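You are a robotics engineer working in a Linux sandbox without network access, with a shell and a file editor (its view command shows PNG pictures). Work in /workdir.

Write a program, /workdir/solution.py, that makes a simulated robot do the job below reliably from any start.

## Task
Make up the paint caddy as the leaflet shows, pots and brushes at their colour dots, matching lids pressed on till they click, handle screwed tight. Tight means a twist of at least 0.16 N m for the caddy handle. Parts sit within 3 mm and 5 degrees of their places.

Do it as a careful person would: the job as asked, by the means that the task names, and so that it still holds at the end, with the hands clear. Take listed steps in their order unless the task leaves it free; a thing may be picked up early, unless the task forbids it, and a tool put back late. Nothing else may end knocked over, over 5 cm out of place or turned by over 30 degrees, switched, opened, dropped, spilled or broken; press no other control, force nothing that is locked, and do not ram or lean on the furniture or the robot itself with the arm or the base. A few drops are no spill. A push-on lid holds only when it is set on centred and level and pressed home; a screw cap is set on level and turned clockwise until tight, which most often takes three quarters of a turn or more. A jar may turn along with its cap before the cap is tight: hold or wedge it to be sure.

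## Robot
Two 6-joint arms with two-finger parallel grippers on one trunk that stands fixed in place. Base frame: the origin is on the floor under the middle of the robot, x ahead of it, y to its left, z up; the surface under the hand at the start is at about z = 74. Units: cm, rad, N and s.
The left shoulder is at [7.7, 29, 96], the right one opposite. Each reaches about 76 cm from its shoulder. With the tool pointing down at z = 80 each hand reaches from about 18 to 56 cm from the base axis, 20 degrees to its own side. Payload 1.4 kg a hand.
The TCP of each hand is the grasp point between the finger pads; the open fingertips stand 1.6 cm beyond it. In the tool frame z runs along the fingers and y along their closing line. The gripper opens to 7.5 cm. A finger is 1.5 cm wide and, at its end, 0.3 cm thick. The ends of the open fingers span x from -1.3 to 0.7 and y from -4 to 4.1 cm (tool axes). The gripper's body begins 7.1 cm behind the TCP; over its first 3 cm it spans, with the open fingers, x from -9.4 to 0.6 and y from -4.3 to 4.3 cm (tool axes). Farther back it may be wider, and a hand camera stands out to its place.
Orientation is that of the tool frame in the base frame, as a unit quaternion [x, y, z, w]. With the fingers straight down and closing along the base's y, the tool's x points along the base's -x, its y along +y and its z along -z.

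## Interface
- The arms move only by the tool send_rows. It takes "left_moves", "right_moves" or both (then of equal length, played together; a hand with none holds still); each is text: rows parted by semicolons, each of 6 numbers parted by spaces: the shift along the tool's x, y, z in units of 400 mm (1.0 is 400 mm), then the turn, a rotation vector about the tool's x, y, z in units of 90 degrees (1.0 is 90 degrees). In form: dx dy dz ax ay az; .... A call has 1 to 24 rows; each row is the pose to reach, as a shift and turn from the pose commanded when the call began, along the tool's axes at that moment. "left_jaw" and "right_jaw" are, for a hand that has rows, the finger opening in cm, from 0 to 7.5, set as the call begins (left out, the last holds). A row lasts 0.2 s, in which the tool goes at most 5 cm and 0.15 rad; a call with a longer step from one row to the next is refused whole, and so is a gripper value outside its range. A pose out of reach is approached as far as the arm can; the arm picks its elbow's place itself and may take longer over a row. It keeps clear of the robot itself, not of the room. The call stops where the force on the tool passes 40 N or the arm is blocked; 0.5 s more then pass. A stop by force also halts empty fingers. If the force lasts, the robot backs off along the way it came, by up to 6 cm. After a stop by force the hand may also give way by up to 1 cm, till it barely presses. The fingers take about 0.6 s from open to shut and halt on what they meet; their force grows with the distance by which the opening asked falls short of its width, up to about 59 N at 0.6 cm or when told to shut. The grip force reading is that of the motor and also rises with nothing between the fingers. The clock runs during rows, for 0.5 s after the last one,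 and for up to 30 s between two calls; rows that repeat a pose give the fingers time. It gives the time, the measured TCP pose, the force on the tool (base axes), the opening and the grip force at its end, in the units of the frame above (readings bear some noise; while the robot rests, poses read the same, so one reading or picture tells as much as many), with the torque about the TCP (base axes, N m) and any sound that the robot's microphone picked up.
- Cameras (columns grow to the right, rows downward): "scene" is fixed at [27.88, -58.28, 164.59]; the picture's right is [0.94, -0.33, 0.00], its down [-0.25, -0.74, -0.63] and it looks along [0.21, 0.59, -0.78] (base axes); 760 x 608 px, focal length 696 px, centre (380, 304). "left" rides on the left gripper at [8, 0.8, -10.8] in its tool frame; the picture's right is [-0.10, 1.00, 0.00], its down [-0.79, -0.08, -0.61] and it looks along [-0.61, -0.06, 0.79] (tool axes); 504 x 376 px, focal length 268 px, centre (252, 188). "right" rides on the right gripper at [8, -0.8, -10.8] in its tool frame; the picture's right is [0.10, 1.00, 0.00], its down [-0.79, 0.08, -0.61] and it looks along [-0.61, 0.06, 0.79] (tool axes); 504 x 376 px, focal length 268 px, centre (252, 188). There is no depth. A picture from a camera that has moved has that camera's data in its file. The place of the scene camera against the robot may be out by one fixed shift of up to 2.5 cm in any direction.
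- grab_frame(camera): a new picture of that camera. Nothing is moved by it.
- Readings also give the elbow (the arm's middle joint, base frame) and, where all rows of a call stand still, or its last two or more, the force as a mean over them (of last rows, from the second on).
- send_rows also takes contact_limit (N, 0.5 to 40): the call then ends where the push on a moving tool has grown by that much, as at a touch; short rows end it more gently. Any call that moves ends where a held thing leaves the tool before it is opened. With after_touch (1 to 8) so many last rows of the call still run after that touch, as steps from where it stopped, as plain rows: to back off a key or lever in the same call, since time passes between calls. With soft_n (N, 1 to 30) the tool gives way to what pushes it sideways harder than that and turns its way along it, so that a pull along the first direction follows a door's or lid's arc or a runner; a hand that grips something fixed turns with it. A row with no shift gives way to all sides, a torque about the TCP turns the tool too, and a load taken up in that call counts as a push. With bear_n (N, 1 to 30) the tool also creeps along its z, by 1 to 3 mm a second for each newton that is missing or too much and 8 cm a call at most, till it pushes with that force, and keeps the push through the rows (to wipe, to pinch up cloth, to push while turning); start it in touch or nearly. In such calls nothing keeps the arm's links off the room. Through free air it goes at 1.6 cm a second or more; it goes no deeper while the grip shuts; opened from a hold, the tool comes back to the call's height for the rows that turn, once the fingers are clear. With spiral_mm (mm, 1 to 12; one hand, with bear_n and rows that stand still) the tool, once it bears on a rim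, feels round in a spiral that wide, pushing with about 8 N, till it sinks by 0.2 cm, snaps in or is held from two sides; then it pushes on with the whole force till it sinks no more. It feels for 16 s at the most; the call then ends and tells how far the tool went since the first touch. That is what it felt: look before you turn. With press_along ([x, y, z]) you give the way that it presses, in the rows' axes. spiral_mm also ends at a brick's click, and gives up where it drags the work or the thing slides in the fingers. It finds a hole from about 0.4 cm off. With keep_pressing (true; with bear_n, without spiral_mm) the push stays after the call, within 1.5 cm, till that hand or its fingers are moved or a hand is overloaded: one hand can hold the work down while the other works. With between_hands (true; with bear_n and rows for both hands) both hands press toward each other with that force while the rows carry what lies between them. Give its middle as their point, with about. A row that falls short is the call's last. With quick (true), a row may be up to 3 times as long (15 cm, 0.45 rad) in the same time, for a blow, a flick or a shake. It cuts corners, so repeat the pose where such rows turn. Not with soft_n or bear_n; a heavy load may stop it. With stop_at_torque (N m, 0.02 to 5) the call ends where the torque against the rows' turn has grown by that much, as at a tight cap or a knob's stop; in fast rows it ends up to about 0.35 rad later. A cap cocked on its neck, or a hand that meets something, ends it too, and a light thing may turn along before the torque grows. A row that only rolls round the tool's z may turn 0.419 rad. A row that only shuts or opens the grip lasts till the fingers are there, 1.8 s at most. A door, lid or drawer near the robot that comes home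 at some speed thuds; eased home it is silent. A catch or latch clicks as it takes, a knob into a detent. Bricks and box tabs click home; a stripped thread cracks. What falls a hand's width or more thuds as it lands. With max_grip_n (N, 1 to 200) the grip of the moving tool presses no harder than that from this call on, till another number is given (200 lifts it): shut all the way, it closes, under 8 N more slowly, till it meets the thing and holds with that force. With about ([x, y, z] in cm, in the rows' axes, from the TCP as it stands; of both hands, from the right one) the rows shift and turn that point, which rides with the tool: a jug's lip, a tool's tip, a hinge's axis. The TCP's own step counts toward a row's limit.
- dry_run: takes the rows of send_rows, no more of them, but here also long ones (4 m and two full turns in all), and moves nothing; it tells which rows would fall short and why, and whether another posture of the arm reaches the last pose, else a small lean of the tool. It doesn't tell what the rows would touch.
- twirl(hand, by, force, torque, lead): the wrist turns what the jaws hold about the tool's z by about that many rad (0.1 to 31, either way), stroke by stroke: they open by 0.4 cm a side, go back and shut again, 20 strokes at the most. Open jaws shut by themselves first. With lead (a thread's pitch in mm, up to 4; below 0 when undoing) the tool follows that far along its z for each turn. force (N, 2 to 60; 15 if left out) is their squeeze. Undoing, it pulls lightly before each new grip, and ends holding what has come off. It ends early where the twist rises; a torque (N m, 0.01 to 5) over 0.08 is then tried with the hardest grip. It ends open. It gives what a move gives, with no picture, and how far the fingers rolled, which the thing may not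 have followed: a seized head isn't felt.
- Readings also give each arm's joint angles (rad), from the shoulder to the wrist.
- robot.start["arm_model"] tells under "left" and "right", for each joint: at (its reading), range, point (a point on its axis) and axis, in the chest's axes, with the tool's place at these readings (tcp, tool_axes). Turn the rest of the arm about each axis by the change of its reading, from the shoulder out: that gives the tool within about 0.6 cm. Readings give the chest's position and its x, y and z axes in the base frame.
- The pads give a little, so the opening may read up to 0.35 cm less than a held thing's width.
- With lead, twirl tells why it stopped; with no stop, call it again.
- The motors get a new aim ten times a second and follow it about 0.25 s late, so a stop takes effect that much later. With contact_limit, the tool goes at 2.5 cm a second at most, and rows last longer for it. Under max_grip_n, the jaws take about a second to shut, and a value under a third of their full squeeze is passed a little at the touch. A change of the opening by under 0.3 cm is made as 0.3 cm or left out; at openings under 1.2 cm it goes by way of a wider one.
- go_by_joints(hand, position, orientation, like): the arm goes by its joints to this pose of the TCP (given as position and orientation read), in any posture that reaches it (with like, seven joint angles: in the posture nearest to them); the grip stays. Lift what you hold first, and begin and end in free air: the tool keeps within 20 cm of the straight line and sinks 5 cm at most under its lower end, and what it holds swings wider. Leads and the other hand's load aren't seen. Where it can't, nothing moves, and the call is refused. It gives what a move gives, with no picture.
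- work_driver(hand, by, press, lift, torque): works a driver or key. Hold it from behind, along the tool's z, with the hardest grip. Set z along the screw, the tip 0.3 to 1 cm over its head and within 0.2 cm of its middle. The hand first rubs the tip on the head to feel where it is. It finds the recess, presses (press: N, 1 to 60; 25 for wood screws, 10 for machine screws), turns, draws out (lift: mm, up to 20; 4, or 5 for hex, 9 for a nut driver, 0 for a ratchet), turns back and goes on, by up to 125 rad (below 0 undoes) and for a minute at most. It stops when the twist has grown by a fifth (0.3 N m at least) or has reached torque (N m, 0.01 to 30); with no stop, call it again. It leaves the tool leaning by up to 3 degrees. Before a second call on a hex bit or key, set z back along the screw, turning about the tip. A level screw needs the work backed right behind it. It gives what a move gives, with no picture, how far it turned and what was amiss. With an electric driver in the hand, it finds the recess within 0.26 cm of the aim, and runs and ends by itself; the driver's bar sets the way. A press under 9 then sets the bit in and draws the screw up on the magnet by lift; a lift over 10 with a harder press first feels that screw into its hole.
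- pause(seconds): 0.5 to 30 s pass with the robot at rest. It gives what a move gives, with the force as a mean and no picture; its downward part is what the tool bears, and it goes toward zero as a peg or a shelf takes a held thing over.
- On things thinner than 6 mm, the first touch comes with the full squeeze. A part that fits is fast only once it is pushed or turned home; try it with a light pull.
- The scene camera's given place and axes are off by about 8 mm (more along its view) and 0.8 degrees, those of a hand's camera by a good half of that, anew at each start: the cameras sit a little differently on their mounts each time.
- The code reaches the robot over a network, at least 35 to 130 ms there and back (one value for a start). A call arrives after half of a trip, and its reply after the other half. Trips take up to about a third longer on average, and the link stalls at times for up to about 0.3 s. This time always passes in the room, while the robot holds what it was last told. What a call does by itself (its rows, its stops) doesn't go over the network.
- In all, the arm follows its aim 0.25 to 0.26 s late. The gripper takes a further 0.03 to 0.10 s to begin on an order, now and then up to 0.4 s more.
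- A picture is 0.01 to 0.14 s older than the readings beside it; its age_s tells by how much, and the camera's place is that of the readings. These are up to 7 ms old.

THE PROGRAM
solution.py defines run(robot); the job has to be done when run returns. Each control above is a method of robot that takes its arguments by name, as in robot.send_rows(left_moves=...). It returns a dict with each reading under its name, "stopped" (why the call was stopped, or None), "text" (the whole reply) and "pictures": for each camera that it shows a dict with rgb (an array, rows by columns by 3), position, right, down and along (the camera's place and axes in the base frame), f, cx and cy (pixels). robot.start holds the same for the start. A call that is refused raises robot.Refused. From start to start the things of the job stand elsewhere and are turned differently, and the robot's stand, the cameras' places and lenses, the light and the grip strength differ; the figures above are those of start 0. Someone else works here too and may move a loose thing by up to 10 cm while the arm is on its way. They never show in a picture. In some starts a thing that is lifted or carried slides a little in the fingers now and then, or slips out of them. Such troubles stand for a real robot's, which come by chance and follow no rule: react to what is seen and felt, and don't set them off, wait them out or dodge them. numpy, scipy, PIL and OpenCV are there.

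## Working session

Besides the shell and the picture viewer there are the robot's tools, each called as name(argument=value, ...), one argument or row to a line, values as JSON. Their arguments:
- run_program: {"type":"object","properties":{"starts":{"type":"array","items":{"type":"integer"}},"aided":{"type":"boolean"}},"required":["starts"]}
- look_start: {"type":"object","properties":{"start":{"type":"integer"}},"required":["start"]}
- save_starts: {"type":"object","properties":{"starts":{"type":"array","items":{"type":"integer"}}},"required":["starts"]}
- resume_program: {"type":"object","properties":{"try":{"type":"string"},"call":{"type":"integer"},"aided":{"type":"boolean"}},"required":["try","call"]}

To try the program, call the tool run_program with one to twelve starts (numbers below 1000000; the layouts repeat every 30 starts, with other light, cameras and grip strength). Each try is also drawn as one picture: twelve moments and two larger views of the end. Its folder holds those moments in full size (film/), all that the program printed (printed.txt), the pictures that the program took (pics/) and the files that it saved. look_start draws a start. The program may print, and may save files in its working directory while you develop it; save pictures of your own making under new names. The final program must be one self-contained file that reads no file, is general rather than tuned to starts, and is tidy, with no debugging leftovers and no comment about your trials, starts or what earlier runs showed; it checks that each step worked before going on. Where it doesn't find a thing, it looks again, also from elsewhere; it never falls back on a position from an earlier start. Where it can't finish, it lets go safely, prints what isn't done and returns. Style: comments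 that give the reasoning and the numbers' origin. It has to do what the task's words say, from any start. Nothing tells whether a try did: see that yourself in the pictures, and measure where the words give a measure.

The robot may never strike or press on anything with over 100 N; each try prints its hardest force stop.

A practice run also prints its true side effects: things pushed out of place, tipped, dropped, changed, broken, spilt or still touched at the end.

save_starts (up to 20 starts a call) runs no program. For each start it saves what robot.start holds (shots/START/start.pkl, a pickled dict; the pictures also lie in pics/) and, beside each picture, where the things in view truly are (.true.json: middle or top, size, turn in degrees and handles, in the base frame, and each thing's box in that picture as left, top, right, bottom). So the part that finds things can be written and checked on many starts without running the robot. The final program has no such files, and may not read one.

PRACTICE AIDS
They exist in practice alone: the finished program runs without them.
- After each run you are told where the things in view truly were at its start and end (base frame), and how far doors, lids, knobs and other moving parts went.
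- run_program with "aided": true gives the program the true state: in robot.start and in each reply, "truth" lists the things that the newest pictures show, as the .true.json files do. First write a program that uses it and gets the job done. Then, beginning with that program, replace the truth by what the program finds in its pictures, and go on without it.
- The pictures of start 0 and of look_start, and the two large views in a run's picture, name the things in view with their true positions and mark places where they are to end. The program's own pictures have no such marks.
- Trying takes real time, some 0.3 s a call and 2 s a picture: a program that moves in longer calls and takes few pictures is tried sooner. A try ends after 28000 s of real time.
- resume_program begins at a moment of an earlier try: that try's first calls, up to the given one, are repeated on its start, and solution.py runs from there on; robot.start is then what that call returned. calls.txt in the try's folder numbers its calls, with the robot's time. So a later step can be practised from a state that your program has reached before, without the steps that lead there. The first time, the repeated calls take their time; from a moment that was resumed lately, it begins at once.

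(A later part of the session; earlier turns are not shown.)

run_program(
  starts=[130,131,132,133,134,135,136,137,138,139],
  aided=true,
)

```text
start 130: the program ran to its end; ended at 285 s after 149 calls; force stops 0; side effects: none; picture: runs/021_start130/film.png
truly, at the start (base frame, cm): white paint pot middle [54.9, 38.6, 77.0], turned 95.0 degrees; yellow paint pot middle [39.0, 34.7, 75.8], turned 84.0 degrees; red paint pot middle [47.1, 49.1, 77.0], turned 1.0 degrees; blue paint pot middle [54.6, 31.1, 77.0], turned 93.0 degrees; green paint pot middle [32.0, 33.6, 76.1], turned -94.0 degrees; black paint pot middle [51.6, 57.3, 77.0], turned 69.0 degrees; orange paintbrush middle [61.2, -11.0, 83.3], turned -90.0 degrees; purple paintbrush middle [61.2, -7.0, 83.3], turned -90.0 degrees; teal paintbrush middle [61.2, -15.0, 83.3], turned -90.0 degrees; rinse beaker middle [71.1, -10.1, 78.2], turned 73.0 degrees; white pot lid middle [38.5, -18.5, 74.5], turned 158.0 degrees; yellow pot lid middle [54.2, -7.0, 75.4], turned -90.0 degrees; red pot lid middle [50.2, -30.2, 75.4], turned 58.0 degrees; blue pot lid middle [54.2, -23.0, 75.4], turned -90.0 degrees; green pot lid middle [40.3, -11.8, 74.5], turned 3.0 degrees; black pot lid middle [55.0, -16.8, 75.4], turned -128.0 degrees
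truly, at the end (base frame, cm): white paint pot middle [54.9, 38.6, 77.0], turned 95.0 degrees; yellow paint pot middle [59.0, 18.4, 78.4], turned -60.0 degrees; red paint pot middle [58.9, 12.1, 78.4], turned -44.0 degrees; blue paint pot middle [54.6, 31.1, 77.0], turned 93.0 degrees; green paint pot middle [32.0, 33.6, 76.1], turned -94.0 degrees; black paint pot middle [51.6, 57.3, 77.0], turned 69.0 degrees; orange paintbrush middle [61.2, -11.0, 83.3], turned -90.0 degrees; purple paintbrush middle [61.2, -7.0, 83.3], turned -90.0 degrees; teal paintbrush middle [61.2, -15.0, 83.3], turned -90.0 degrees; rinse beaker middle [71.1, -10.1, 78.2], turned 73.0 degrees; white pot lid middle [38.5, -18.5, 74.5], turned 158.0 degrees; yellow pot lid middle [54.2, -7.0, 75.4], turned -90.0 degrees; red pot lid middle [50.2, -30.3, 75.4], turned 58.0 degrees; blue pot lid middle [54.2, -23.0, 75.4], turned -90.0 degrees; green pot lid middle [40.3, -11.8, 74.5], turned 3.0 degrees; black pot lid middle [55.0, -16.8, 75.4], turned -128.0 degrees

start 131: the program ran to its end; ended at 234 s after 127 calls; force stops 0; side effects: none; picture: runs/021_start131/film.png
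truly, at the start (base frame, cm): white paint pot middle [54.7, 28.0, 77.0], turned -90.0 degrees; yellow paint pot middle [48.2, 21.7, 77.0], turned -127.0 degrees; red paint pot middle [46.0, 41.7, 77.0], turned -13.0 degrees; blue paint pot middle [54.7, 20.0, 77.0], turned -90.0 degrees; green paint pot middle [31.7, 34.9, 76.1], turned 165.0 degrees; black paint pot middle [52.6, 38.5, 77.0], turned 70.0 degrees; orange paintbrush middle [61.2, -26.0, 83.3], turned -90.0 degrees; purple paintbrush middle [61.2, -22.0, 83.3], turned -90.0 degrees; teal paintbrush middle [61.2, -30.0, 83.3], turned -90.0 degrees; rinse beaker middle [67.1, -30.3, 78.2], turned 64.0 degrees; white pot lid middle [46.7, -30.0, 75.4], turned -90.0 degrees; yellow pot lid middle [54.2, -22.0, 75.4], turned -90.0 degrees; red pot lid middle [35.6, -31.9, 74.5], turned 43.0 degrees; blue pot lid middle [54.6, -40.5, 75.4], turned -30.0 degrees; green pot lid middle [37.6, -2.9, 74.5], turned -36.0 degrees; black pot lid middle [54.3, -29.2, 75.4], turned -149.0 degrees
truly, at the end (base frame, cm): white paint pot middle [54.7, 28.0, 77.0], turned -90.0 degrees; yellow paint pot middle [58.9, 3.4, 78.4], turned -144.0 degrees; red paint pot middle [58.8, -2.9, 78.4], turned -56.0 degrees; blue paint pot middle [54.7, 20.0, 77.0], turned -90.0 degrees; green paint pot middle [31.7, 34.9, 76.1], turned 165.0 degrees; black paint pot middle [52.6, 38.5, 77.0], turned 70.0 degrees; orange paintbrush middle [61.2, -26.0, 83.3], turned -90.0 degrees; purple paintbrush middle [61.2, -22.0, 83.3], turned -90.0 degrees; teal paintbrush middle [61.2, -30.0, 83.3], turned -90.0 degrees; rinse beaker middle [67.1, -30.3, 78.2], turned 64.0 degrees; white pot lid middle [46.7, -30.0, 75.4], turned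 -90.0 degrees; yellow pot lid middle [54.2, -22.0, 75.4], turned -90.0 degrees; red pot lid middle [35.6, -31.9, 74.5], turned 43.0 degrees; blue pot lid middle [54.6, -40.5, 75.4], turned -30.0 degrees; green pot lid middle [37.6, -2.9, 74.5], turned -36.0 degrees; black pot lid middle [54.3, -29.2, 75.4], turned -149.0 degrees

start 132: the program ran to its end; ended at 230 s after 130 calls; force stops 0; side effects: none; picture: runs/021_start132/film.png
truly, at the start (base frame, cm): white paint pot middle [50.7, 40.5, 77.0], turned 176.0 degrees; yellow paint pot middle [40.9, 28.7, 76.1], turned 11.0 degrees; red paint pot middle [30.0, 47.2, 76.1], turned -122.0 degrees; blue paint pot middle [54.9, 32.7, 77.0], turned -163.0 degrees; green paint pot middle [32.6, 37.5, 76.1], turned -162.0 degrees; black paint pot middle [54.7, 51.0, 77.0], turned -90.0 degrees; orange paintbrush middle [61.2, -11.0, 83.3], turned -90.0 degrees; purple paintbrush middle [61.2, -7.0, 83.3], turned -90.0 degrees; teal paintbrush middle [61.2, -15.0, 83.3], turned -90.0 degrees; rinse beaker middle [70.5, -14.3, 78.2], turned 167.0 degrees; white pot lid middle [45.0, -11.8, 75.4], turned -173.0 degrees; yellow pot lid middle [51.8, -9.0, 75.4], turned 28.0 degrees; red pot lid middle [47.1, -26.5, 75.4], turned 50.0 degrees; blue pot lid middle [54.2, -23.0, 75.4], turned -90.0 degrees; green pot lid middle [30.8, 2.7, 74.5], turned 171.0 degrees; black pot lid middle [54.6, -17.0, 75.4], turned -130.0 degrees
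truly, at the end (base frame, cm): white paint pot middle [50.7, 40.5, 77.0], turned 176.0 degrees; yellow paint pot middle [59.0, 18.5, 78.4], turned 5.0 degrees; red paint pot middle [59.0, 12.0, 78.4], turned 157.0 degrees; blue paint pot middle [54.9, 32.7, 77.0], turned -163.0 degrees; green paint pot middle [32.6, 37.5, 76.1], turned -162.0 degrees; orange paintbrush middle [61.2, -11.0, 83.3], turned -90.0 degrees; purple paintbrush middle [61.2, -7.0, 83.3], turned -90.0 degrees; teal paintbrush middle [61.2, -15.0, 83.3], turned -90.0 degrees; rinse beaker middle [70.5, -14.3, 78.2], turned 167.0 degrees; white pot lid middle [45.0, -11.8, 75.4], turned -173.0 degrees; yellow pot lid middle [51.8, -9.0, 75.4], turned 28.0 degrees; red pot lid middle [47.1, -26.5, 75.4], turned 50.0 degrees; blue pot lid middle [54.2, -23.0, 75.4], turned -90.0 degrees; green pot lid middle [30.8, 2.7, 74.5], turned 171.0 degrees; black pot lid middle [54.6, -17.0, 75.4], turned -130.0 degrees; paint caddy block middle [54.2, 14.0, 77.3], turned -90.0 degrees

start 133: the program ran to its end; ended at 276 s after 159 calls; force stops 0; side effects: none; picture: runs/021_start133/film.png
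truly, at the start (base frame, cm): white paint pot middle [55.1, 36.2, 77.0], turned -177.0 degrees; yellow paint pot middle [46.7, 30.0, 77.0], turned -90.0 degrees; red paint pot middle [34.6, 34.0, 76.1], turned 62.0 degrees; blue paint pot middle [54.7, 30.0, 77.0], turned -90.0 degrees; green paint pot middle [49.3, 35.4, 77.0], turned -109.0 degrees; black paint pot middle [56.0, 49.5, 77.0], turned -84.0 degrees; orange paintbrush middle [61.2, -16.0, 83.3], turned -90.0 degrees; purple paintbrush middle [61.2, -12.0, 83.3], turned -90.0 degrees; teal paintbrush middle [61.2, -20.0, 83.3], turned -90.0 degrees; rinse beaker middle [67.0, -14.3, 78.2], turned -115.0 degrees; white pot lid middle [35.0, -9.1, 74.5], turned 113.0 degrees; yellow pot lid middle [54.2, -12.0, 75.4], turned -90.0 degrees; red pot lid middle [36.6, -21.9, 74.5], turned -146.0 degrees; blue pot lid middle [49.8, -35.3, 75.4], turned -12.0 degrees; green pot lid middle [45.3, -10.8, 75.4], turned 108.0 degrees; black pot lid middle [53.1, -21.0, 75.4], turned 57.0 degrees
truly, at the end (base frame, cm): white paint pot middle [58.8, 19.9, 78.4], turned 172.0 degrees; yellow paint pot middle [58.8, 13.5, 78.4], turned -125.0 degrees; red paint pot middle [58.9, 6.9, 78.4], turned 5.0 degrees; blue paint pot middle [54.7, 30.0, 77.0], turned -90.0 degrees; green paint pot middle [49.3, 35.4, 77.0], turned -109.0 degrees; black paint pot middle [56.0, 49.5, 77.0], turned -84.0 degrees; orange paintbrush middle [61.2, -16.0, 83.3], turned -90.0 degrees; purple paintbrush middle [61.2, -12.0, 83.3], turned -90.0 degrees; teal paintbrush middle [61.2, -20.0, 83.3], turned -90.0 degrees; rinse beaker middle [67.0, -14.3, 78.2], turned -115.0 degrees; white pot lid middle [35.0, -9.1, 74.5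], turned 113.0 degrees; yellow pot lid middle [54.2, -12.0, 75.4], turned -90.0 degrees; red pot lid middle [36.6, -21.9, 74.5], turned -146.0 degrees; blue pot lid middle [49.8, -35.3, 75.4], turned -12.0 degrees; green pot lid middle [45.3, -10.8, 75.4], turned 108.0 degrees; black pot lid middle [53.1, -21.0, 75.4], turned 57.0 degrees

start 134: the program ran to its end; ended at 336 s after 186 calls; force stops 0; side effects: none; picture: runs/021_start134/film.png
truly, at the start (base frame, cm): white paint pot middle [54.7, 38.0, 77.0], turned -90.0 degrees; yellow paint pot middle [38.7, 28.5, 75.8], turned 90.0 degrees; red paint pot middle [36.4, 47.3, 76.1], turned -149.0 degrees; blue paint pot middle [54.7, 30.0, 77.0], turned -90.0 degrees; green paint pot middle [25.0, 25.4, 76.1], turned -8.0 degrees; black paint pot middle [50.9, 45.1, 77.0], turned 115.0 degrees; orange paintbrush middle [61.2, -16.0, 83.3], turned -90.0 degrees; purple paintbrush middle [61.2, -12.0, 83.3], turned -90.0 degrees; teal paintbrush middle [61.2, -20.0, 83.3], turned -90.0 degrees; rinse beaker middle [67.5, -26.3, 78.2], turned -54.0 degrees; white pot lid middle [34.4, -12.9, 74.5], turned -11.0 degrees; yellow pot lid middle [54.2, -12.0, 75.4], turned -90.0 degrees; red pot lid middle [37.3, -27.5, 74.5], turned -116.0 degrees; blue pot lid middle [54.2, -28.0, 75.4], turned -90.0 degrees; green pot lid middle [46.7, -12.0, 75.4], turned -90.0 degrees; black pot lid middle [52.9, -19.3, 75.4], turned -28.0 degrees
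truly, at the end (base frame, cm): white paint pot middle [58.8, 19.8, 78.4], turned -104.0 degrees; yellow paint pot middle [58.9, 13.4, 78.4], turned -111.0 degrees; red paint pot middle [59.0, 7.0, 78.4], turned 162.0 degrees; blue paint pot middle [54.7, 30.0, 77.0], turned -90.0 degrees; green paint pot middle [25.0, 25.4, 76.1], turned -8.0 degrees; black paint pot middle [50.9, 45.1, 77.0], turned 115.0 degrees; orange paintbrush middle [61.2, -16.0, 83.3], turned -90.0 degrees; purple paintbrush middle [61.2, -12.0, 83.3], turned -90.0 degrees; teal paintbrush middle [61.2, -20.0, 83.3], turned -90.0 degrees; rinse beaker middle [67.5, -26.3, 78.2], turned -54.0 degrees; white pot lid middle [34.4, -12.9, 74.5], turned -11.0 degrees; yellow pot lid middle [54.2, -12.0, 75.4], turned -90.0 degrees; red pot lid middle [37.3, -27.5, 74.5], turned -116.0 degrees; blue pot lid middle [54.2, -28.0, 75.4], turned -90.0 degrees; green pot lid middle [46.7, -12.0, 75.4], turned -90.0 degrees; black pot lid middle [52.9, -19.3, 75.4], turned -28.0 degrees

start 135: the program ran to its end; ended at 278 s after 162 calls; force stops 0; side effects: none; picture: runs/021_start135/film.png
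truly, at the start (base frame, cm): white paint pot middle [52.4, 29.2, 77.0], turned -54.0 degrees; yellow paint pot middle [49.2, 19.1, 77.0], turned -120.0 degrees; red paint pot middle [29.8, 35.6, 76.1], turned 33.0 degrees; blue paint pot middle [54.7, 20.0, 77.0], turned -90.0 degrees; green paint pot middle [46.7, 28.0, 77.0], turned -90.0 degrees; black paint pot middle [52.2, 37.6, 77.0], turned -120.0 degrees; orange paintbrush middle [61.2, -26.0, 83.3], turned -90.0 degrees; purple paintbrush middle [61.2, -22.0, 83.3], turned -90.0 degrees; teal paintbrush middle [61.2, -30.0, 83.3], turned -90.0 degrees; rinse beaker middle [70.1, -35.2, 78.2], turned -10.0 degrees; white pot lid middle [46.7, -30.0, 75.4], turned -90.0 degrees; yellow pot lid middle [54.7, -19.4, 75.4], turned -49.0 degrees; red pot lid middle [35.4, -43.4, 74.5], turned -6.0 degrees; blue pot lid middle [55.6, -40.1, 75.4], turned -92.0 degrees; green pot lid middle [31.7, -23.6, 74.5], turned 43.0 degrees; black pot lid middle [54.2, -30.0, 75.4], turned -90.0 degrees
truly, at the end (base frame, cm): white paint pot middle [58.9, 9.8, 78.4], turned -70.0 degrees; yellow paint pot middle [58.8, 3.3, 78.4], turned -137.0 degrees; red paint pot middle [59.0, -2.9, 78.4], turned -4.0 degrees; blue paint pot middle [54.7, 20.0, 77.0], turned -90.0 degrees; green paint pot middle [46.7, 28.0, 77.0], turned -90.0 degrees; black paint pot middle [52.2, 37.6, 77.0], turned -120.0 degrees; orange paintbrush middle [61.2, -26.0, 83.3], turned -90.0 degrees; purple paintbrush middle [61.2, -22.0, 83.3], turned -90.0 degrees; teal paintbrush middle [61.2, -30.0, 83.3], turned -90.0 degrees; rinse beaker middle [70.1, -35.2, 78.2], turned -10.0 degrees; white pot lid middle [46.7, -30.0, 75.4],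 turned -90.0 degrees; yellow pot lid middle [54.7, -19.4, 75.4], turned -49.0 degrees; red pot lid middle [35.4, -43.4, 74.5], turned -6.0 degrees; blue pot lid middle [55.6, -40.1, 75.4], turned -92.0 degrees; green pot lid middle [31.7, -23.6, 74.5], turned 43.0 degrees; black pot lid middle [54.2, -30.0, 75.4], turned -90.0 degrees

start 136: the program ran to its end; ended at 317 s after 186 calls; force stops 0; side effects: none; picture: runs/021_start136/film.png
truly, at the start (base frame, cm): white paint pot middle [54.7, 28.0, 77.0], turned -90.0 degrees; yellow paint pot middle [40.1, 21.3, 76.1], turned 135.0 degrees; red paint pot middle [30.3, 41.1, 76.1], turned -46.0 degrees; blue paint pot middle [53.8, 22.4, 77.0], turned -6.0 degrees; green paint pot middle [39.2, 33.5, 76.1], turned 47.0 degrees; black paint pot middle [48.7, 37.4, 77.0], turned -176.0 degrees; orange paintbrush middle [61.2, -26.0, 83.3], turned -90.0 degrees; purple paintbrush middle [61.2, -22.0, 83.3], turned -90.0 degrees; teal paintbrush middle [61.2, -30.0, 83.3], turned -90.0 degrees; rinse beaker middle [66.8, -38.3, 78.2], turned -55.0 degrees; white pot lid middle [45.3, -31.6, 75.4], turned -53.0 degrees; yellow pot lid middle [50.7, -23.2, 75.4], turned -119.0 degrees; red pot lid middle [25.8, -33.1, 74.5], turned -53.0 degrees; blue pot lid middle [55.9, -36.6, 75.4], turned -49.0 degrees; green pot lid middle [43.4, -23.5, 75.4], turned 153.0 degrees; black pot lid middle [54.2, -30.0, 75.4], turned -90.0 degrees
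truly, at the end (base frame, cm): white paint pot middle [58.8, 9.9, 78.4], turned -55.0 degrees; yellow paint pot middle [58.8, 3.5, 78.4], turned 115.0 degrees; red paint pot middle [58.8, -2.9, 78.4], turned -131.0 degrees; green paint pot middle [39.2, 33.5, 76.1], turned 47.0 degrees; black paint pot middle [50.5, -2.9, 78.4], turned 130.0 degrees; orange paintbrush middle [61.2, -26.0, 83.3], turned -90.0 degrees; purple paintbrush middle [61.2, -22.0, 83.3], turned -90.0 degrees; teal paintbrush middle [61.2, -30.0, 83.3], turned -90.0 degrees; rinse beaker middle [66.8, -38.3, 78.2], turned -55.0 degrees; white pot lid middle [45.3, -31.6, 75.4], turned -53.0 degrees; yellow pot lid middle [50.7, -23.2, 75.4], turned -119.0 degrees; blue pot lid middle [55.9, -36.6, 75.4], turned -49.0 degrees; green pot lid middle [43.4, -23.5, 75.3], turned 153.0 degrees; black pot lid middle [54.2, -30.0, 75.4], turned -90.0 degrees; caddy handle middle [61.6, 28.3, 76.2], turned -146.0 degrees; paint caddy block middle [54.2, -1.0, 77.3], turned -90.0 degrees

start 137: the program ran to its end; ended at 357 s after 212 calls; force stops 0; side effects: none; picture: runs/021_start137/film.png
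truly, at the start (base frame, cm): white paint pot middle [52.9, 33.1, 77.0], turned -21.0 degrees; yellow paint pot middle [45.0, 28.8, 77.0], turned 53.0 degrees; red paint pot middle [29.7, 46.0, 76.1], turned -47.0 degrees; blue paint pot middle [53.4, 26.9, 77.0], turned -30.0 degrees; green paint pot middle [37.5, 26.8, 76.1], turned -94.0 degrees; black paint pot middle [49.3, 46.0, 77.0], turned 55.0 degrees; orange paintbrush middle [61.2, -16.0, 83.3], turned -90.0 degrees; purple paintbrush middle [61.2, -12.0, 83.3], turned -90.0 degrees; teal paintbrush middle [61.2, -20.0, 83.3], turned -90.0 degrees; rinse beaker middle [68.9, -23.4, 78.2], turned 130.0 degrees; white pot lid middle [44.1, -18.1, 75.4], turned 147.0 degrees; yellow pot lid middle [54.9, -10.6, 75.4], turned -19.0 degrees; red pot lid middle [46.4, -31.8, 75.4], turned 38.0 degrees; blue pot lid middle [54.2, -28.0, 75.4], turned -90.0 degrees; green pot lid middle [44.7, -9.3, 75.4], turned -141.0 degrees; black pot lid middle [54.2, -20.0, 75.4], turned -90.0 degrees
truly, at the end (base frame, cm): white paint pot middle [58.8, 19.8, 78.4], turned -36.0 degrees; yellow paint pot middle [58.8, 13.3, 78.4], turned 42.0 degrees; red paint pot middle [58.8, 7.1, 78.4], turned -124.0 degrees; blue paint pot middle [53.4, 26.9, 77.0], turned -30.0 degrees; green paint pot middle [50.5, 13.4, 78.4], turned -100.0 degrees; black paint pot middle [50.4, 7.0, 78.4], turned 8.0 degrees; orange paintbrush middle [61.2, -16.0, 83.3], turned -90.0 degrees; purple paintbrush middle [61.2, -12.0, 83.3], turned -90.0 degrees; teal paintbrush middle [61.2, -20.0, 83.3], turned -90.0 degrees; rinse beaker middle [68.9, -23.4, 78.2], turned 130.0 degrees; white pot lid middle [44.1, -18.1, 75.4], turned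 147.0 degrees; yellow pot lid middle [54.9, -10.6, 75.4], turned -19.0 degrees; red pot lid middle [46.4, -31.8, 75.4], turned 38.0 degrees; blue pot lid middle [54.2, -28.0, 75.4], turned -90.0 degrees; green pot lid middle [44.7, -9.3, 75.4], turned -141.0 degrees; black pot lid middle [54.2, -20.0, 75.4], turned -90.0 degrees

start 138: the program ran to its end; ended at 277 s after 155 calls; force stops 0; side effects: none; picture: runs/021_start138/film.png
truly, at the start (base frame, cm): white paint pot middle [55.5, 39.7, 77.0], turned -50.0 degrees; yellow paint pot middle [36.7, 20.1, 76.1], turned 81.0 degrees; red paint pot middle [32.9, 42.2, 76.1], turned -130.0 degrees; blue paint pot middle [52.4, 32.1, 77.0], turned -126.0 degrees; green paint pot middle [45.5, 37.1, 77.0], turned -17.0 degrees; black paint pot middle [53.2, 46.3, 77.0], turned -32.0 degrees; orange paintbrush middle [61.2, -16.0, 83.3], turned -90.0 degrees; purple paintbrush middle [61.2, -12.0, 83.3], turned -90.0 degrees; teal paintbrush middle [61.2, -20.0, 83.3], turned -90.0 degrees; rinse beaker middle [66.3, -26.9, 78.2], turned 177.0 degrees; white pot lid middle [47.5, -18.0, 75.4], turned -11.0 degrees; yellow pot lid middle [54.9, -9.2, 75.4], turned -71.0 degrees; red pot lid middle [32.9, -28.7, 74.5], turned -92.0 degrees; blue pot lid middle [54.5, -30.9, 75.4], turned -58.0 degrees; green pot lid middle [32.3, -14.4, 74.5], turned 22.0 degrees; black pot lid middle [54.2, -20.0, 75.4], turned -90.0 degrees
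truly, at the end (base frame, cm): white paint pot middle [58.8, 19.8, 78.4], turned -82.0 degrees; yellow paint pot middle [59.0, 13.3, 78.4], turned 76.0 degrees; red paint pot middle [59.0, 6.9, 78.4], turned 163.0 degrees; blue paint pot middle [52.4, 32.1, 77.0], turned -126.0 degrees; green paint pot middle [45.5, 37.1, 77.0], turned -17.0 degrees; black paint pot middle [53.2, 46.3, 77.0], turned -32.0 degrees; orange paintbrush middle [61.2, -16.0, 83.3], turned -90.0 degrees; purple paintbrush middle [61.2, -12.0, 83.3], turned -90.0 degrees; teal paintbrush middle [61.2, -20.0, 83.3], turned -90.0 degrees; rinse beaker middle [66.3, -26.9, 78.2], turned 177.0 degrees; blue pot lid middle [54.5, -30.9, 75.4], turned -58.0 degrees; black pot lid middle [54.2, -20.0, 75.4], turned -90.0 degrees; caddy handle middle [61.7, 34.0, 80.2], turned -90.0 degrees; paint caddy block middle [54.2, 9.0, 77.3], turned -90.0 degrees; paint caddy work board middle [59.7, 9.0, 75.9], turned -90.0 degrees; paint caddy leaflet middle [88.0, 5.5, 87.3], turned -91.0 degrees

start 139: the program ran to its end; ended at 274 s after 159 calls; force stops 0; side effects: none; picture: runs/021_start139/film.png
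truly, at the start (base frame, cm): white paint pot middle [54.7, 38.0, 77.0], turned -90.0 degrees; yellow paint pot middle [46.7, 30.0, 77.0], turned -90.0 degrees; red paint pot middle [50.5, 52.2, 77.0], turned -95.0 degrees; blue paint pot middle [54.1, 29.0, 77.0], turned 69.0 degrees; green paint pot middle [46.8, 40.3, 77.0], turned 129.0 degrees; black paint pot middle [54.7, 46.0, 77.0], turned -90.0 degrees; orange paintbrush middle [61.2, -16.0, 83.3], turned -90.0 degrees; purple paintbrush middle [61.2, -12.0, 83.3], turned -90.0 degrees; teal paintbrush middle [61.2, -20.0, 83.3], turned -90.0 degrees; rinse beaker middle [64.2, -25.9, 78.2], turned -25.0 degrees; white pot lid middle [30.4, -12.8, 74.5], turned -49.0 degrees; yellow pot lid middle [55.8, -12.6, 75.4], turned -92.0 degrees; red pot lid middle [38.8, -23.0, 74.5], turned -174.0 degrees; blue pot lid middle [54.7, -30.4, 75.4], turned 55.0 degrees; green pot lid middle [28.4, -2.0, 74.5], turned -60.0 degrees; black pot lid middle [54.4, -21.4, 75.4], turned -40.0 degrees
truly, at the end (base frame, cm): white paint pot middle [59.0, 19.7, 78.4], turned -112.0 degrees; yellow paint pot middle [59.0, 13.3, 78.4], turned -112.0 degrees; red paint pot middle [58.8, 7.1, 78.4], turned -147.0 degrees; blue paint pot middle [54.1, 29.0, 77.0], turned 69.0 degrees; green paint pot middle [46.8, 40.3, 77.0], turned 129.0 degrees; black paint pot middle [54.7, 46.0, 77.0], turned -90.0 degrees; orange paintbrush middle [61.2, -16.0, 83.3], turned -90.0 degrees; purple paintbrush middle [61.2, -12.0, 83.3], turned -90.0 degrees; teal paintbrush middle [61.2, -20.0, 83.3], turned -90.0 degrees; rinse beaker middle [64.2, -25.9, 78.2], turned -25.0 degrees; yellow pot lid middle [55.8, -12.6, 75.4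], turned -92.0 degrees; red pot lid middle [38.8, -23.0, 74.5], turned -174.0 degrees; blue pot lid middle [54.7, -30.4, 75.4], turned 55.0 degrees; green pot lid middle [28.4, -2.0, 74.5], turned -60.0 degrees; black pot lid middle [54.4, -21.4, 75.4], turned -40.0 degrees; caddy handle middle [72.3, 33.4, 76.2], turned 64.0 degrees
```

```bash
cd /workdir/dev; for s in 130 131 132 133 134 135 136 137 138 139; do echo == $s; tail -8 ../runs/021_start$s/out.txt | cut -c1-200; done 2>&1 | head -120
```

```text
== 130
    ~~~~~~^^
  File "solution.py", line 2088, in work
    self.deliver(thing)
    ~~~~~~~~~~~~^^^^^^^
  File "solution.py", line 2022, in deliver
    lost = [thing] * thing.lost + self.strays()
           ~~~~~~~~^~~~~~~~~~~~
TypeError: can't multiply sequence by non-int of type 'numpy.bool'
== 131
    ~~~~~~^^
  File "solution.py", line 2088, in work
    self.deliver(thing)
    ~~~~~~~~~~~~^^^^^^^
  File "solution.py", line 2022, in deliver
    lost = [thing] * thing.lost + self.strays()
           ~~~~~~~~^~~~~~~~~~~~
TypeError: can't multiply sequence by non-int of type 'numpy.bool'
== 132
    ~~~~~~^^
  File "solution.py", line 2088, in work
    self.deliver(thing)
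    ~~~~~~~~~~~~^^^^^^^
  File "solution.py", line 2022, in deliver
    lost = [thing] * thing.lost + self.strays()
           ~~~~~~~~^~~~~~~~~~~~
TypeError: can't multiply sequence by non-int of type 'numpy.bool'
== 133
    ~~~~~~^^
  File "solution.py", line 2088, in work
    self.deliver(thing)
    ~~~~~~~~~~~~^^^^^^^
  File "solution.py", line 2022, in deliver
    lost = [thing] * thing.lost + self.strays()
           ~~~~~~~~^~~~~~~~~~~~
TypeError: can't multiply sequence by non-int of type 'numpy.bool'
== 134
    ~~~~~~^^
  File "solution.py", line 2088, in work
    self.deliver(thing)
    ~~~~~~~~~~~~^^^^^^^
  File "solution.py", line 2022, in deliver
    lost = [thing] * thing.lost + self.strays()
           ~~~~~~~~^~~~~~~~~~~~
TypeError: can't multiply sequence by non-int of type 'numpy.bool'
== 135
    ~~~~~~^^
  File "solution.py", line 2088, in work
    self.deliver(thing)
    ~~~~~~~~~~~~^^^^^^^
  File "solution.py", line 2022, in deliver
    lost = [thing] * thing.lost + self.strays()
           ~~~~~~~~^~~~~~~~~~~~
TypeError: can't multiply sequence by non-int of type 'numpy.bool'
== 136
    ~~~~~~^^
  File "solution.py", line 2088, in work
    self.deliver(thing)
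    ~~~~~~~~~~~~^^^^^^^
  File "solution.py", line 2022, in deliver
    lost = [thing] * thing.lost + self.strays()
           ~~~~~~~~^~~~~~~~~~~~
TypeError: can't multiply sequence by non-int of type 'numpy.bool'
== 137
    ~~~~~~^^
  File "solution.py", line 2088, in work
    self.deliver(thing)
    ~~~~~~~~~~~~^^^^^^^
  File "solution.py", line 2022, in deliver
    lost = [thing] * thing.lost + self.strays()
           ~~~~~~~~^~~~~~~~~~~~
TypeError: can't multiply sequence by non-int of type 'numpy.bool'
== 138
    ~~~~~~^^
  File "solution.py", line 2088, in work
    self.deliver(thing)
    ~~~~~~~~~~~~^^^^^^^
  File "solution.py", line 2022, in deliver
    lost = [thing] * thing.lost + self.strays()
           ~~~~~~~~^~~~~~~~~~~~
TypeError: can't multiply sequence by non-int of type 'numpy.bool'
== 139
    ~~~~~~^^
  File "solution.py", line 2088, in work
    self.deliver(thing)
    ~~~~~~~~~~~~^^^^^^^
  File "solution.py", line 2022, in deliver
    lost = [thing] * thing.lost + self.strays()
           ~~~~~~~~^~~~~~~~~~~~
TypeError: can't multiply sequence by non-int of type 'numpy.bool'
```

```bash
cd /workdir/dev; wc -l src/*; cat src/85_job.py
```

```text
   117 src/10_kin.py
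   157 src/20_vision.py
   298 src/30_arm.py
   117 src/40_caddy.py
   118 src/45_things.py
   265 src/47_find.py
   119 src/50_plan.py
   121 src/55_grasp.py
   275 src/70_bench.py
   321 src/80_skills.py
   214 src/85_job.py
  2122 total


# ---------------------------------------------------------------- the job

STEPS = ('pot', 'lid', 'beaker', 'brush', 'handle')  # the leaflet's order


class Job(Hands):
    """The leaflet's steps in their order, each one checked, and tried again where it did not work."""

    def way(self, thing, failures=0, without=(), away=()):
        def planned(*grips):
            return plan(list(self.arms.values()), thing, grips, self.goal(thing), self.fixtures() + self.standing([thing, *without]),
                        lambda: self.rests(thing, away), failures, bool(away))
        grip, spare = GRIPS[thing.kind], SPARE_GRIPS.get(thing.kind)
        return planned(grip) or spare and planned(grip, *spare)

    def next_hop(self, thing, failures):
        """The thing to take next and how: this one or, if others are in its way, the first of the fewest that must go."""
        hop = self.way(thing, failures)
        if hop:
            return thing, hop
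        near = sorted((t for t in self.standing([thing]) if not t.placed and norm(t.p - thing.p) < 25), key=lambda t: norm(t.p - thing.p))
        for count in (1, 2, 3):
            ways = [(blockers, self.way(thing, failures, blockers)) for blockers in itertools.combinations(near[:4], count)]
            for blockers, _ in sorted((way for way in ways if way[1]), key=lambda way: way[1].cost):
                for blocker in blockers:
                    hop = self.way(blocker, failures, away=[thing])
                    if hop:
                        return blocker, hop
        raise Trouble('there is no way to take the %s' % thing.name)

    def measure_seat(self, views, thing):
        """How far from its place the pictures show it: infinite if they don't show it there, None if they show too little."""
        views = [view.seen_from(view.caddy.p - self.caddy.p, np.eye(3)) for view in views]
        seat, others = self.caddy.at(thing.home, SEAT[thing.kind]), [t for t in self.known([thing]) if t.home != thing.home]
        views = self.finder.seeing(views, seat, others)
        fit = max((align(views, self.finder.shape(thing, seat, np.eye(3)).outline, seat + rise * UP, np.eye(3),
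                         spread((0.15, 0.15, 0.4), 2), (6, 4, 3, 2)) for rise in (0, 0.5)), key=lambda fit: fit.matched - 10 * norm(fit.p - seat))
        rating = self.finder.rating(views, thing, fit.p, fit.R)
        if DEBUG: print('  in place?', thing.name, fit.matched, fit.visible, '%.2f' % rating, fit.p - seat, fit.R[:, 2]); tell(self, thing)
        if fit.visible < 25:
            return None
        return fit.p - seat if rating > 0.25 and fit.matched > 0.55 * fit.visible else np.full(3, np.inf)

    def in_place(self, thing, arm, glance=()):
        """Whether it is seen in its place: in the picture `glance`, or else from two more sides."""
        def near(miss):
            return miss is not None and norm(miss[:2]) < 0.45 and abs(miss[2]) < 0.35
        if glance and near(self.measure_seat(glance, thing)):
            return True
        self.park(self.other(arm))
        seat, views = self.caddy.at(thing.home, SEAT[thing.kind]), []
        for swing in (-30, 30):
            views += self.peek(arm, seat + UP, 26, 50, swing, 7.5, hiding=[t for t in self.known() if t.home != thing.home], unlike=views)
        miss = self.measure_seat(views, thing)
        if miss is not None and np.isfinite(miss).all():
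            thing.p, thing.R, thing.lost = seat + miss, np.eye(3), False
        return miss is None and bool(glance) or near(miss)

    def put_in(self, arm):
        thing = arm.load
        {'pot': self.sink, 'beaker': self.sink, 'lid': self.cap, 'brush': self.plant, 'handle': self.screw}[thing.kind](arm)
        self.let_go(arm)
        self.seat(thing)
        glance = self.look(self.other(arm) if thing.kind in ('brush', 'handle') else arm)
        thing.placed, thing.lost = False, True
        if not self.in_place(thing, arm, [glance]):
            raise Trouble('the %s is not seen in its place' % thing.name)
        self.seat(thing)

    def recover(self):
        """After trouble: frees the hands from whatever they touch, and notes what has slid in the fingers or left them."""
        for arm in self.arms.values():
            arm.read(self.robot.pause(seconds=1))
            if arm.load and not self.holds(arm):
                thing = arm.load
                thing.p, thing.R = arm.load_pose()
                arm.load, thing.held, thing.lost = None, None, True
            try:
                if clearance(arm, arm.q, hand_balls(arm, arm.gap), self.obstacles(arm)) < 1.5:
                    arm.relax()
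                    arm.back_off(UP, 3)
                if arm.load:
                    self.feel(arm, self.look(arm))
            except Trouble as why:
                print(why)

    def regain(self, thing):
        """Finds a lost thing. One that was lost over its place may have dropped into it."""
        seat, done = self.caddy.at(thing.home, SEAT[thing.kind]), thing.fast or thing.kind not in ('lid', 'handle')
        if thing.p is not None and norm((thing.p - seat)[:2]) < 3:
            if self.in_place(thing, min(self.arms.values(), key=lambda arm: norm(arm.kin.base - seat))) and done:
                return self.seat(thing)
        if thing.lost:
            self.search(thing)
        if done and norm(thing.p - seat) < 0.5 + thing.fast and thing.R[2, 2] > 0.99:
            self.seat(thing)

    def take(self, thing, failures):
        """Picks up the thing, or one that is in its way; False if a close look has called for a new plan."""
        taken, hop = self.next_hop(thing, int(failures))
        self.park(self.other(hop.arm))
        hop.arm.rest = hop.rest
        return self.pick(taken, hop)

    def deliver(self, thing):
        """Works at one thing till it is in its place."""
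        failures = tries = 0
        for _ in range(40):
            if thing.placed or failures > 9 or thing.missed > 1:
                break
            arm = next((arm for arm in self.arms.values() if arm.load), None)
            lost = [thing] * thing.lost + self.strays()
            try:
                if arm and arm.load is thing and arm.rest is None and tries < 3 and self.suits(arm, *self.goal(thing), TILTS.get(thing.kind, 0)):
                    tries += 1
                    self.put_in(arm)
                elif arm:
                    failures += arm.rest is None
                    self.set_aside(arm)
                elif lost:
                    self.regain(lost[0])
                else:
                    tries = 0
                    failures += 0.4 * (not self.take(thing, failures))
            except Trouble as why:
                print(why)
                failures += 1
                self.recover()

    def suits(self, arm, p, R, tilt=0):
        try:
            self.facing(arm, p, R, tilt)
        except Trouble:
            return False
        return True

    def set_aside(self, arm):
        """Sets the load down at its planned rest or, failing that, at the nearest that suits the way it lies in the fingers."""
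        thing = arm.load
        self.loads()
        for pose in [arm.rest] * bool(arm.rest) + sorted(self.rests(thing), key=lambda pose: norm(pose[0] - thing.p)):
            if self.suits(arm, *pose):
                return self.set_down(arm, *pose)
        raise Trouble('there is no place to set the %s down' % thing.name)

    def attempt(self, step, *arguments):
        """Whether the step has worked in three tries at most."""
        for _ in range(3):
            try:
                step(*arguments)
                return True
            except Trouble as why:
                print(why)
                self.recover()
        return False

    def inspect(self):
        """A last look from both sides; what is not seen in its place has to be found and done again."""
        views = []
        for arm in self.arms.values():
            self.park(self.other(arm))
            for swing in (-25, 25):
                views += self.peek(arm, self.caddy.at(DECK_BOX.mean(0), DECK + 3), 36, 45, swing, 7.5)
        for thing in self.things.values():
            if thing.placed and not (thing.kind == 'pot' and self.things['lid', thing.colour].placed):  # a lid hides its pot
                miss = self.measure_seat(views, thing)
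                if miss is not None and norm(miss) > 0.6:
                    thing.placed, thing.lost = False, True

    def work(self):
        if not self.attempt(self.survey):
            return
        # The far row first, and of the brushes the one in the middle of the caddy: so nothing has to be reached over.
        order = sorted(self.things.values(), key=lambda t: (STEPS.index(t.kind), -t.home[0], t.home[1] * (1 if t.kind == 'pot' else -1)))
        for _ in range(2):
            for thing in order:
                if not thing.placed and (thing.kind != 'lid' or self.things['pot', thing.colour].placed):
                    self.deliver(thing)
                    if DEBUG: print('==', thing.name, thing.placed, 'clock %.0f' % max(a.reply['clock'] for a in self.arms.values()))
            self.attempt(self.empty_hands)
            self.attempt(self.inspect)
            if all(thing.placed for thing in order):
                return

    def empty_hands(self):
        for arm in self.arms.values():
            if arm.load:
                self.set_aside(arm)

    def lower(self, arm):
        """The last resort for a load that fits no rest: straight down till it bears on something, and open."""
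        p, R = arm.pose()
        foot = np.vstack(arm.load.hulls())
        for drop in np.arange(1, np.min(foot[:, 2] - self.caddy.ground(foot)) + 1):
            arm.press(arm.line(p - drop * UP, R, 0.5), arm.load.held[0], -1.5 * UP)
            if arm.pose()[0][2] > p[2] - drop + 0.8:
                break
        self.let_go(arm)

    def finish(self):
        """Leaves the hands empty and clear, and tells what is not done."""
        for arm in self.arms.values():
            self.attempt(lambda: self.loads() and arm.load and self.lower(arm))
            self.attempt(self.park, arm)
        undone = [thing.name for thing in self.things.values() if not thing.placed]
        print('Not in place: ' + ', '.join(undone) if undone else 'The caddy is made up.')


def run(robot):
    job = Job(robot)
    job.work()
    job.finish()
```

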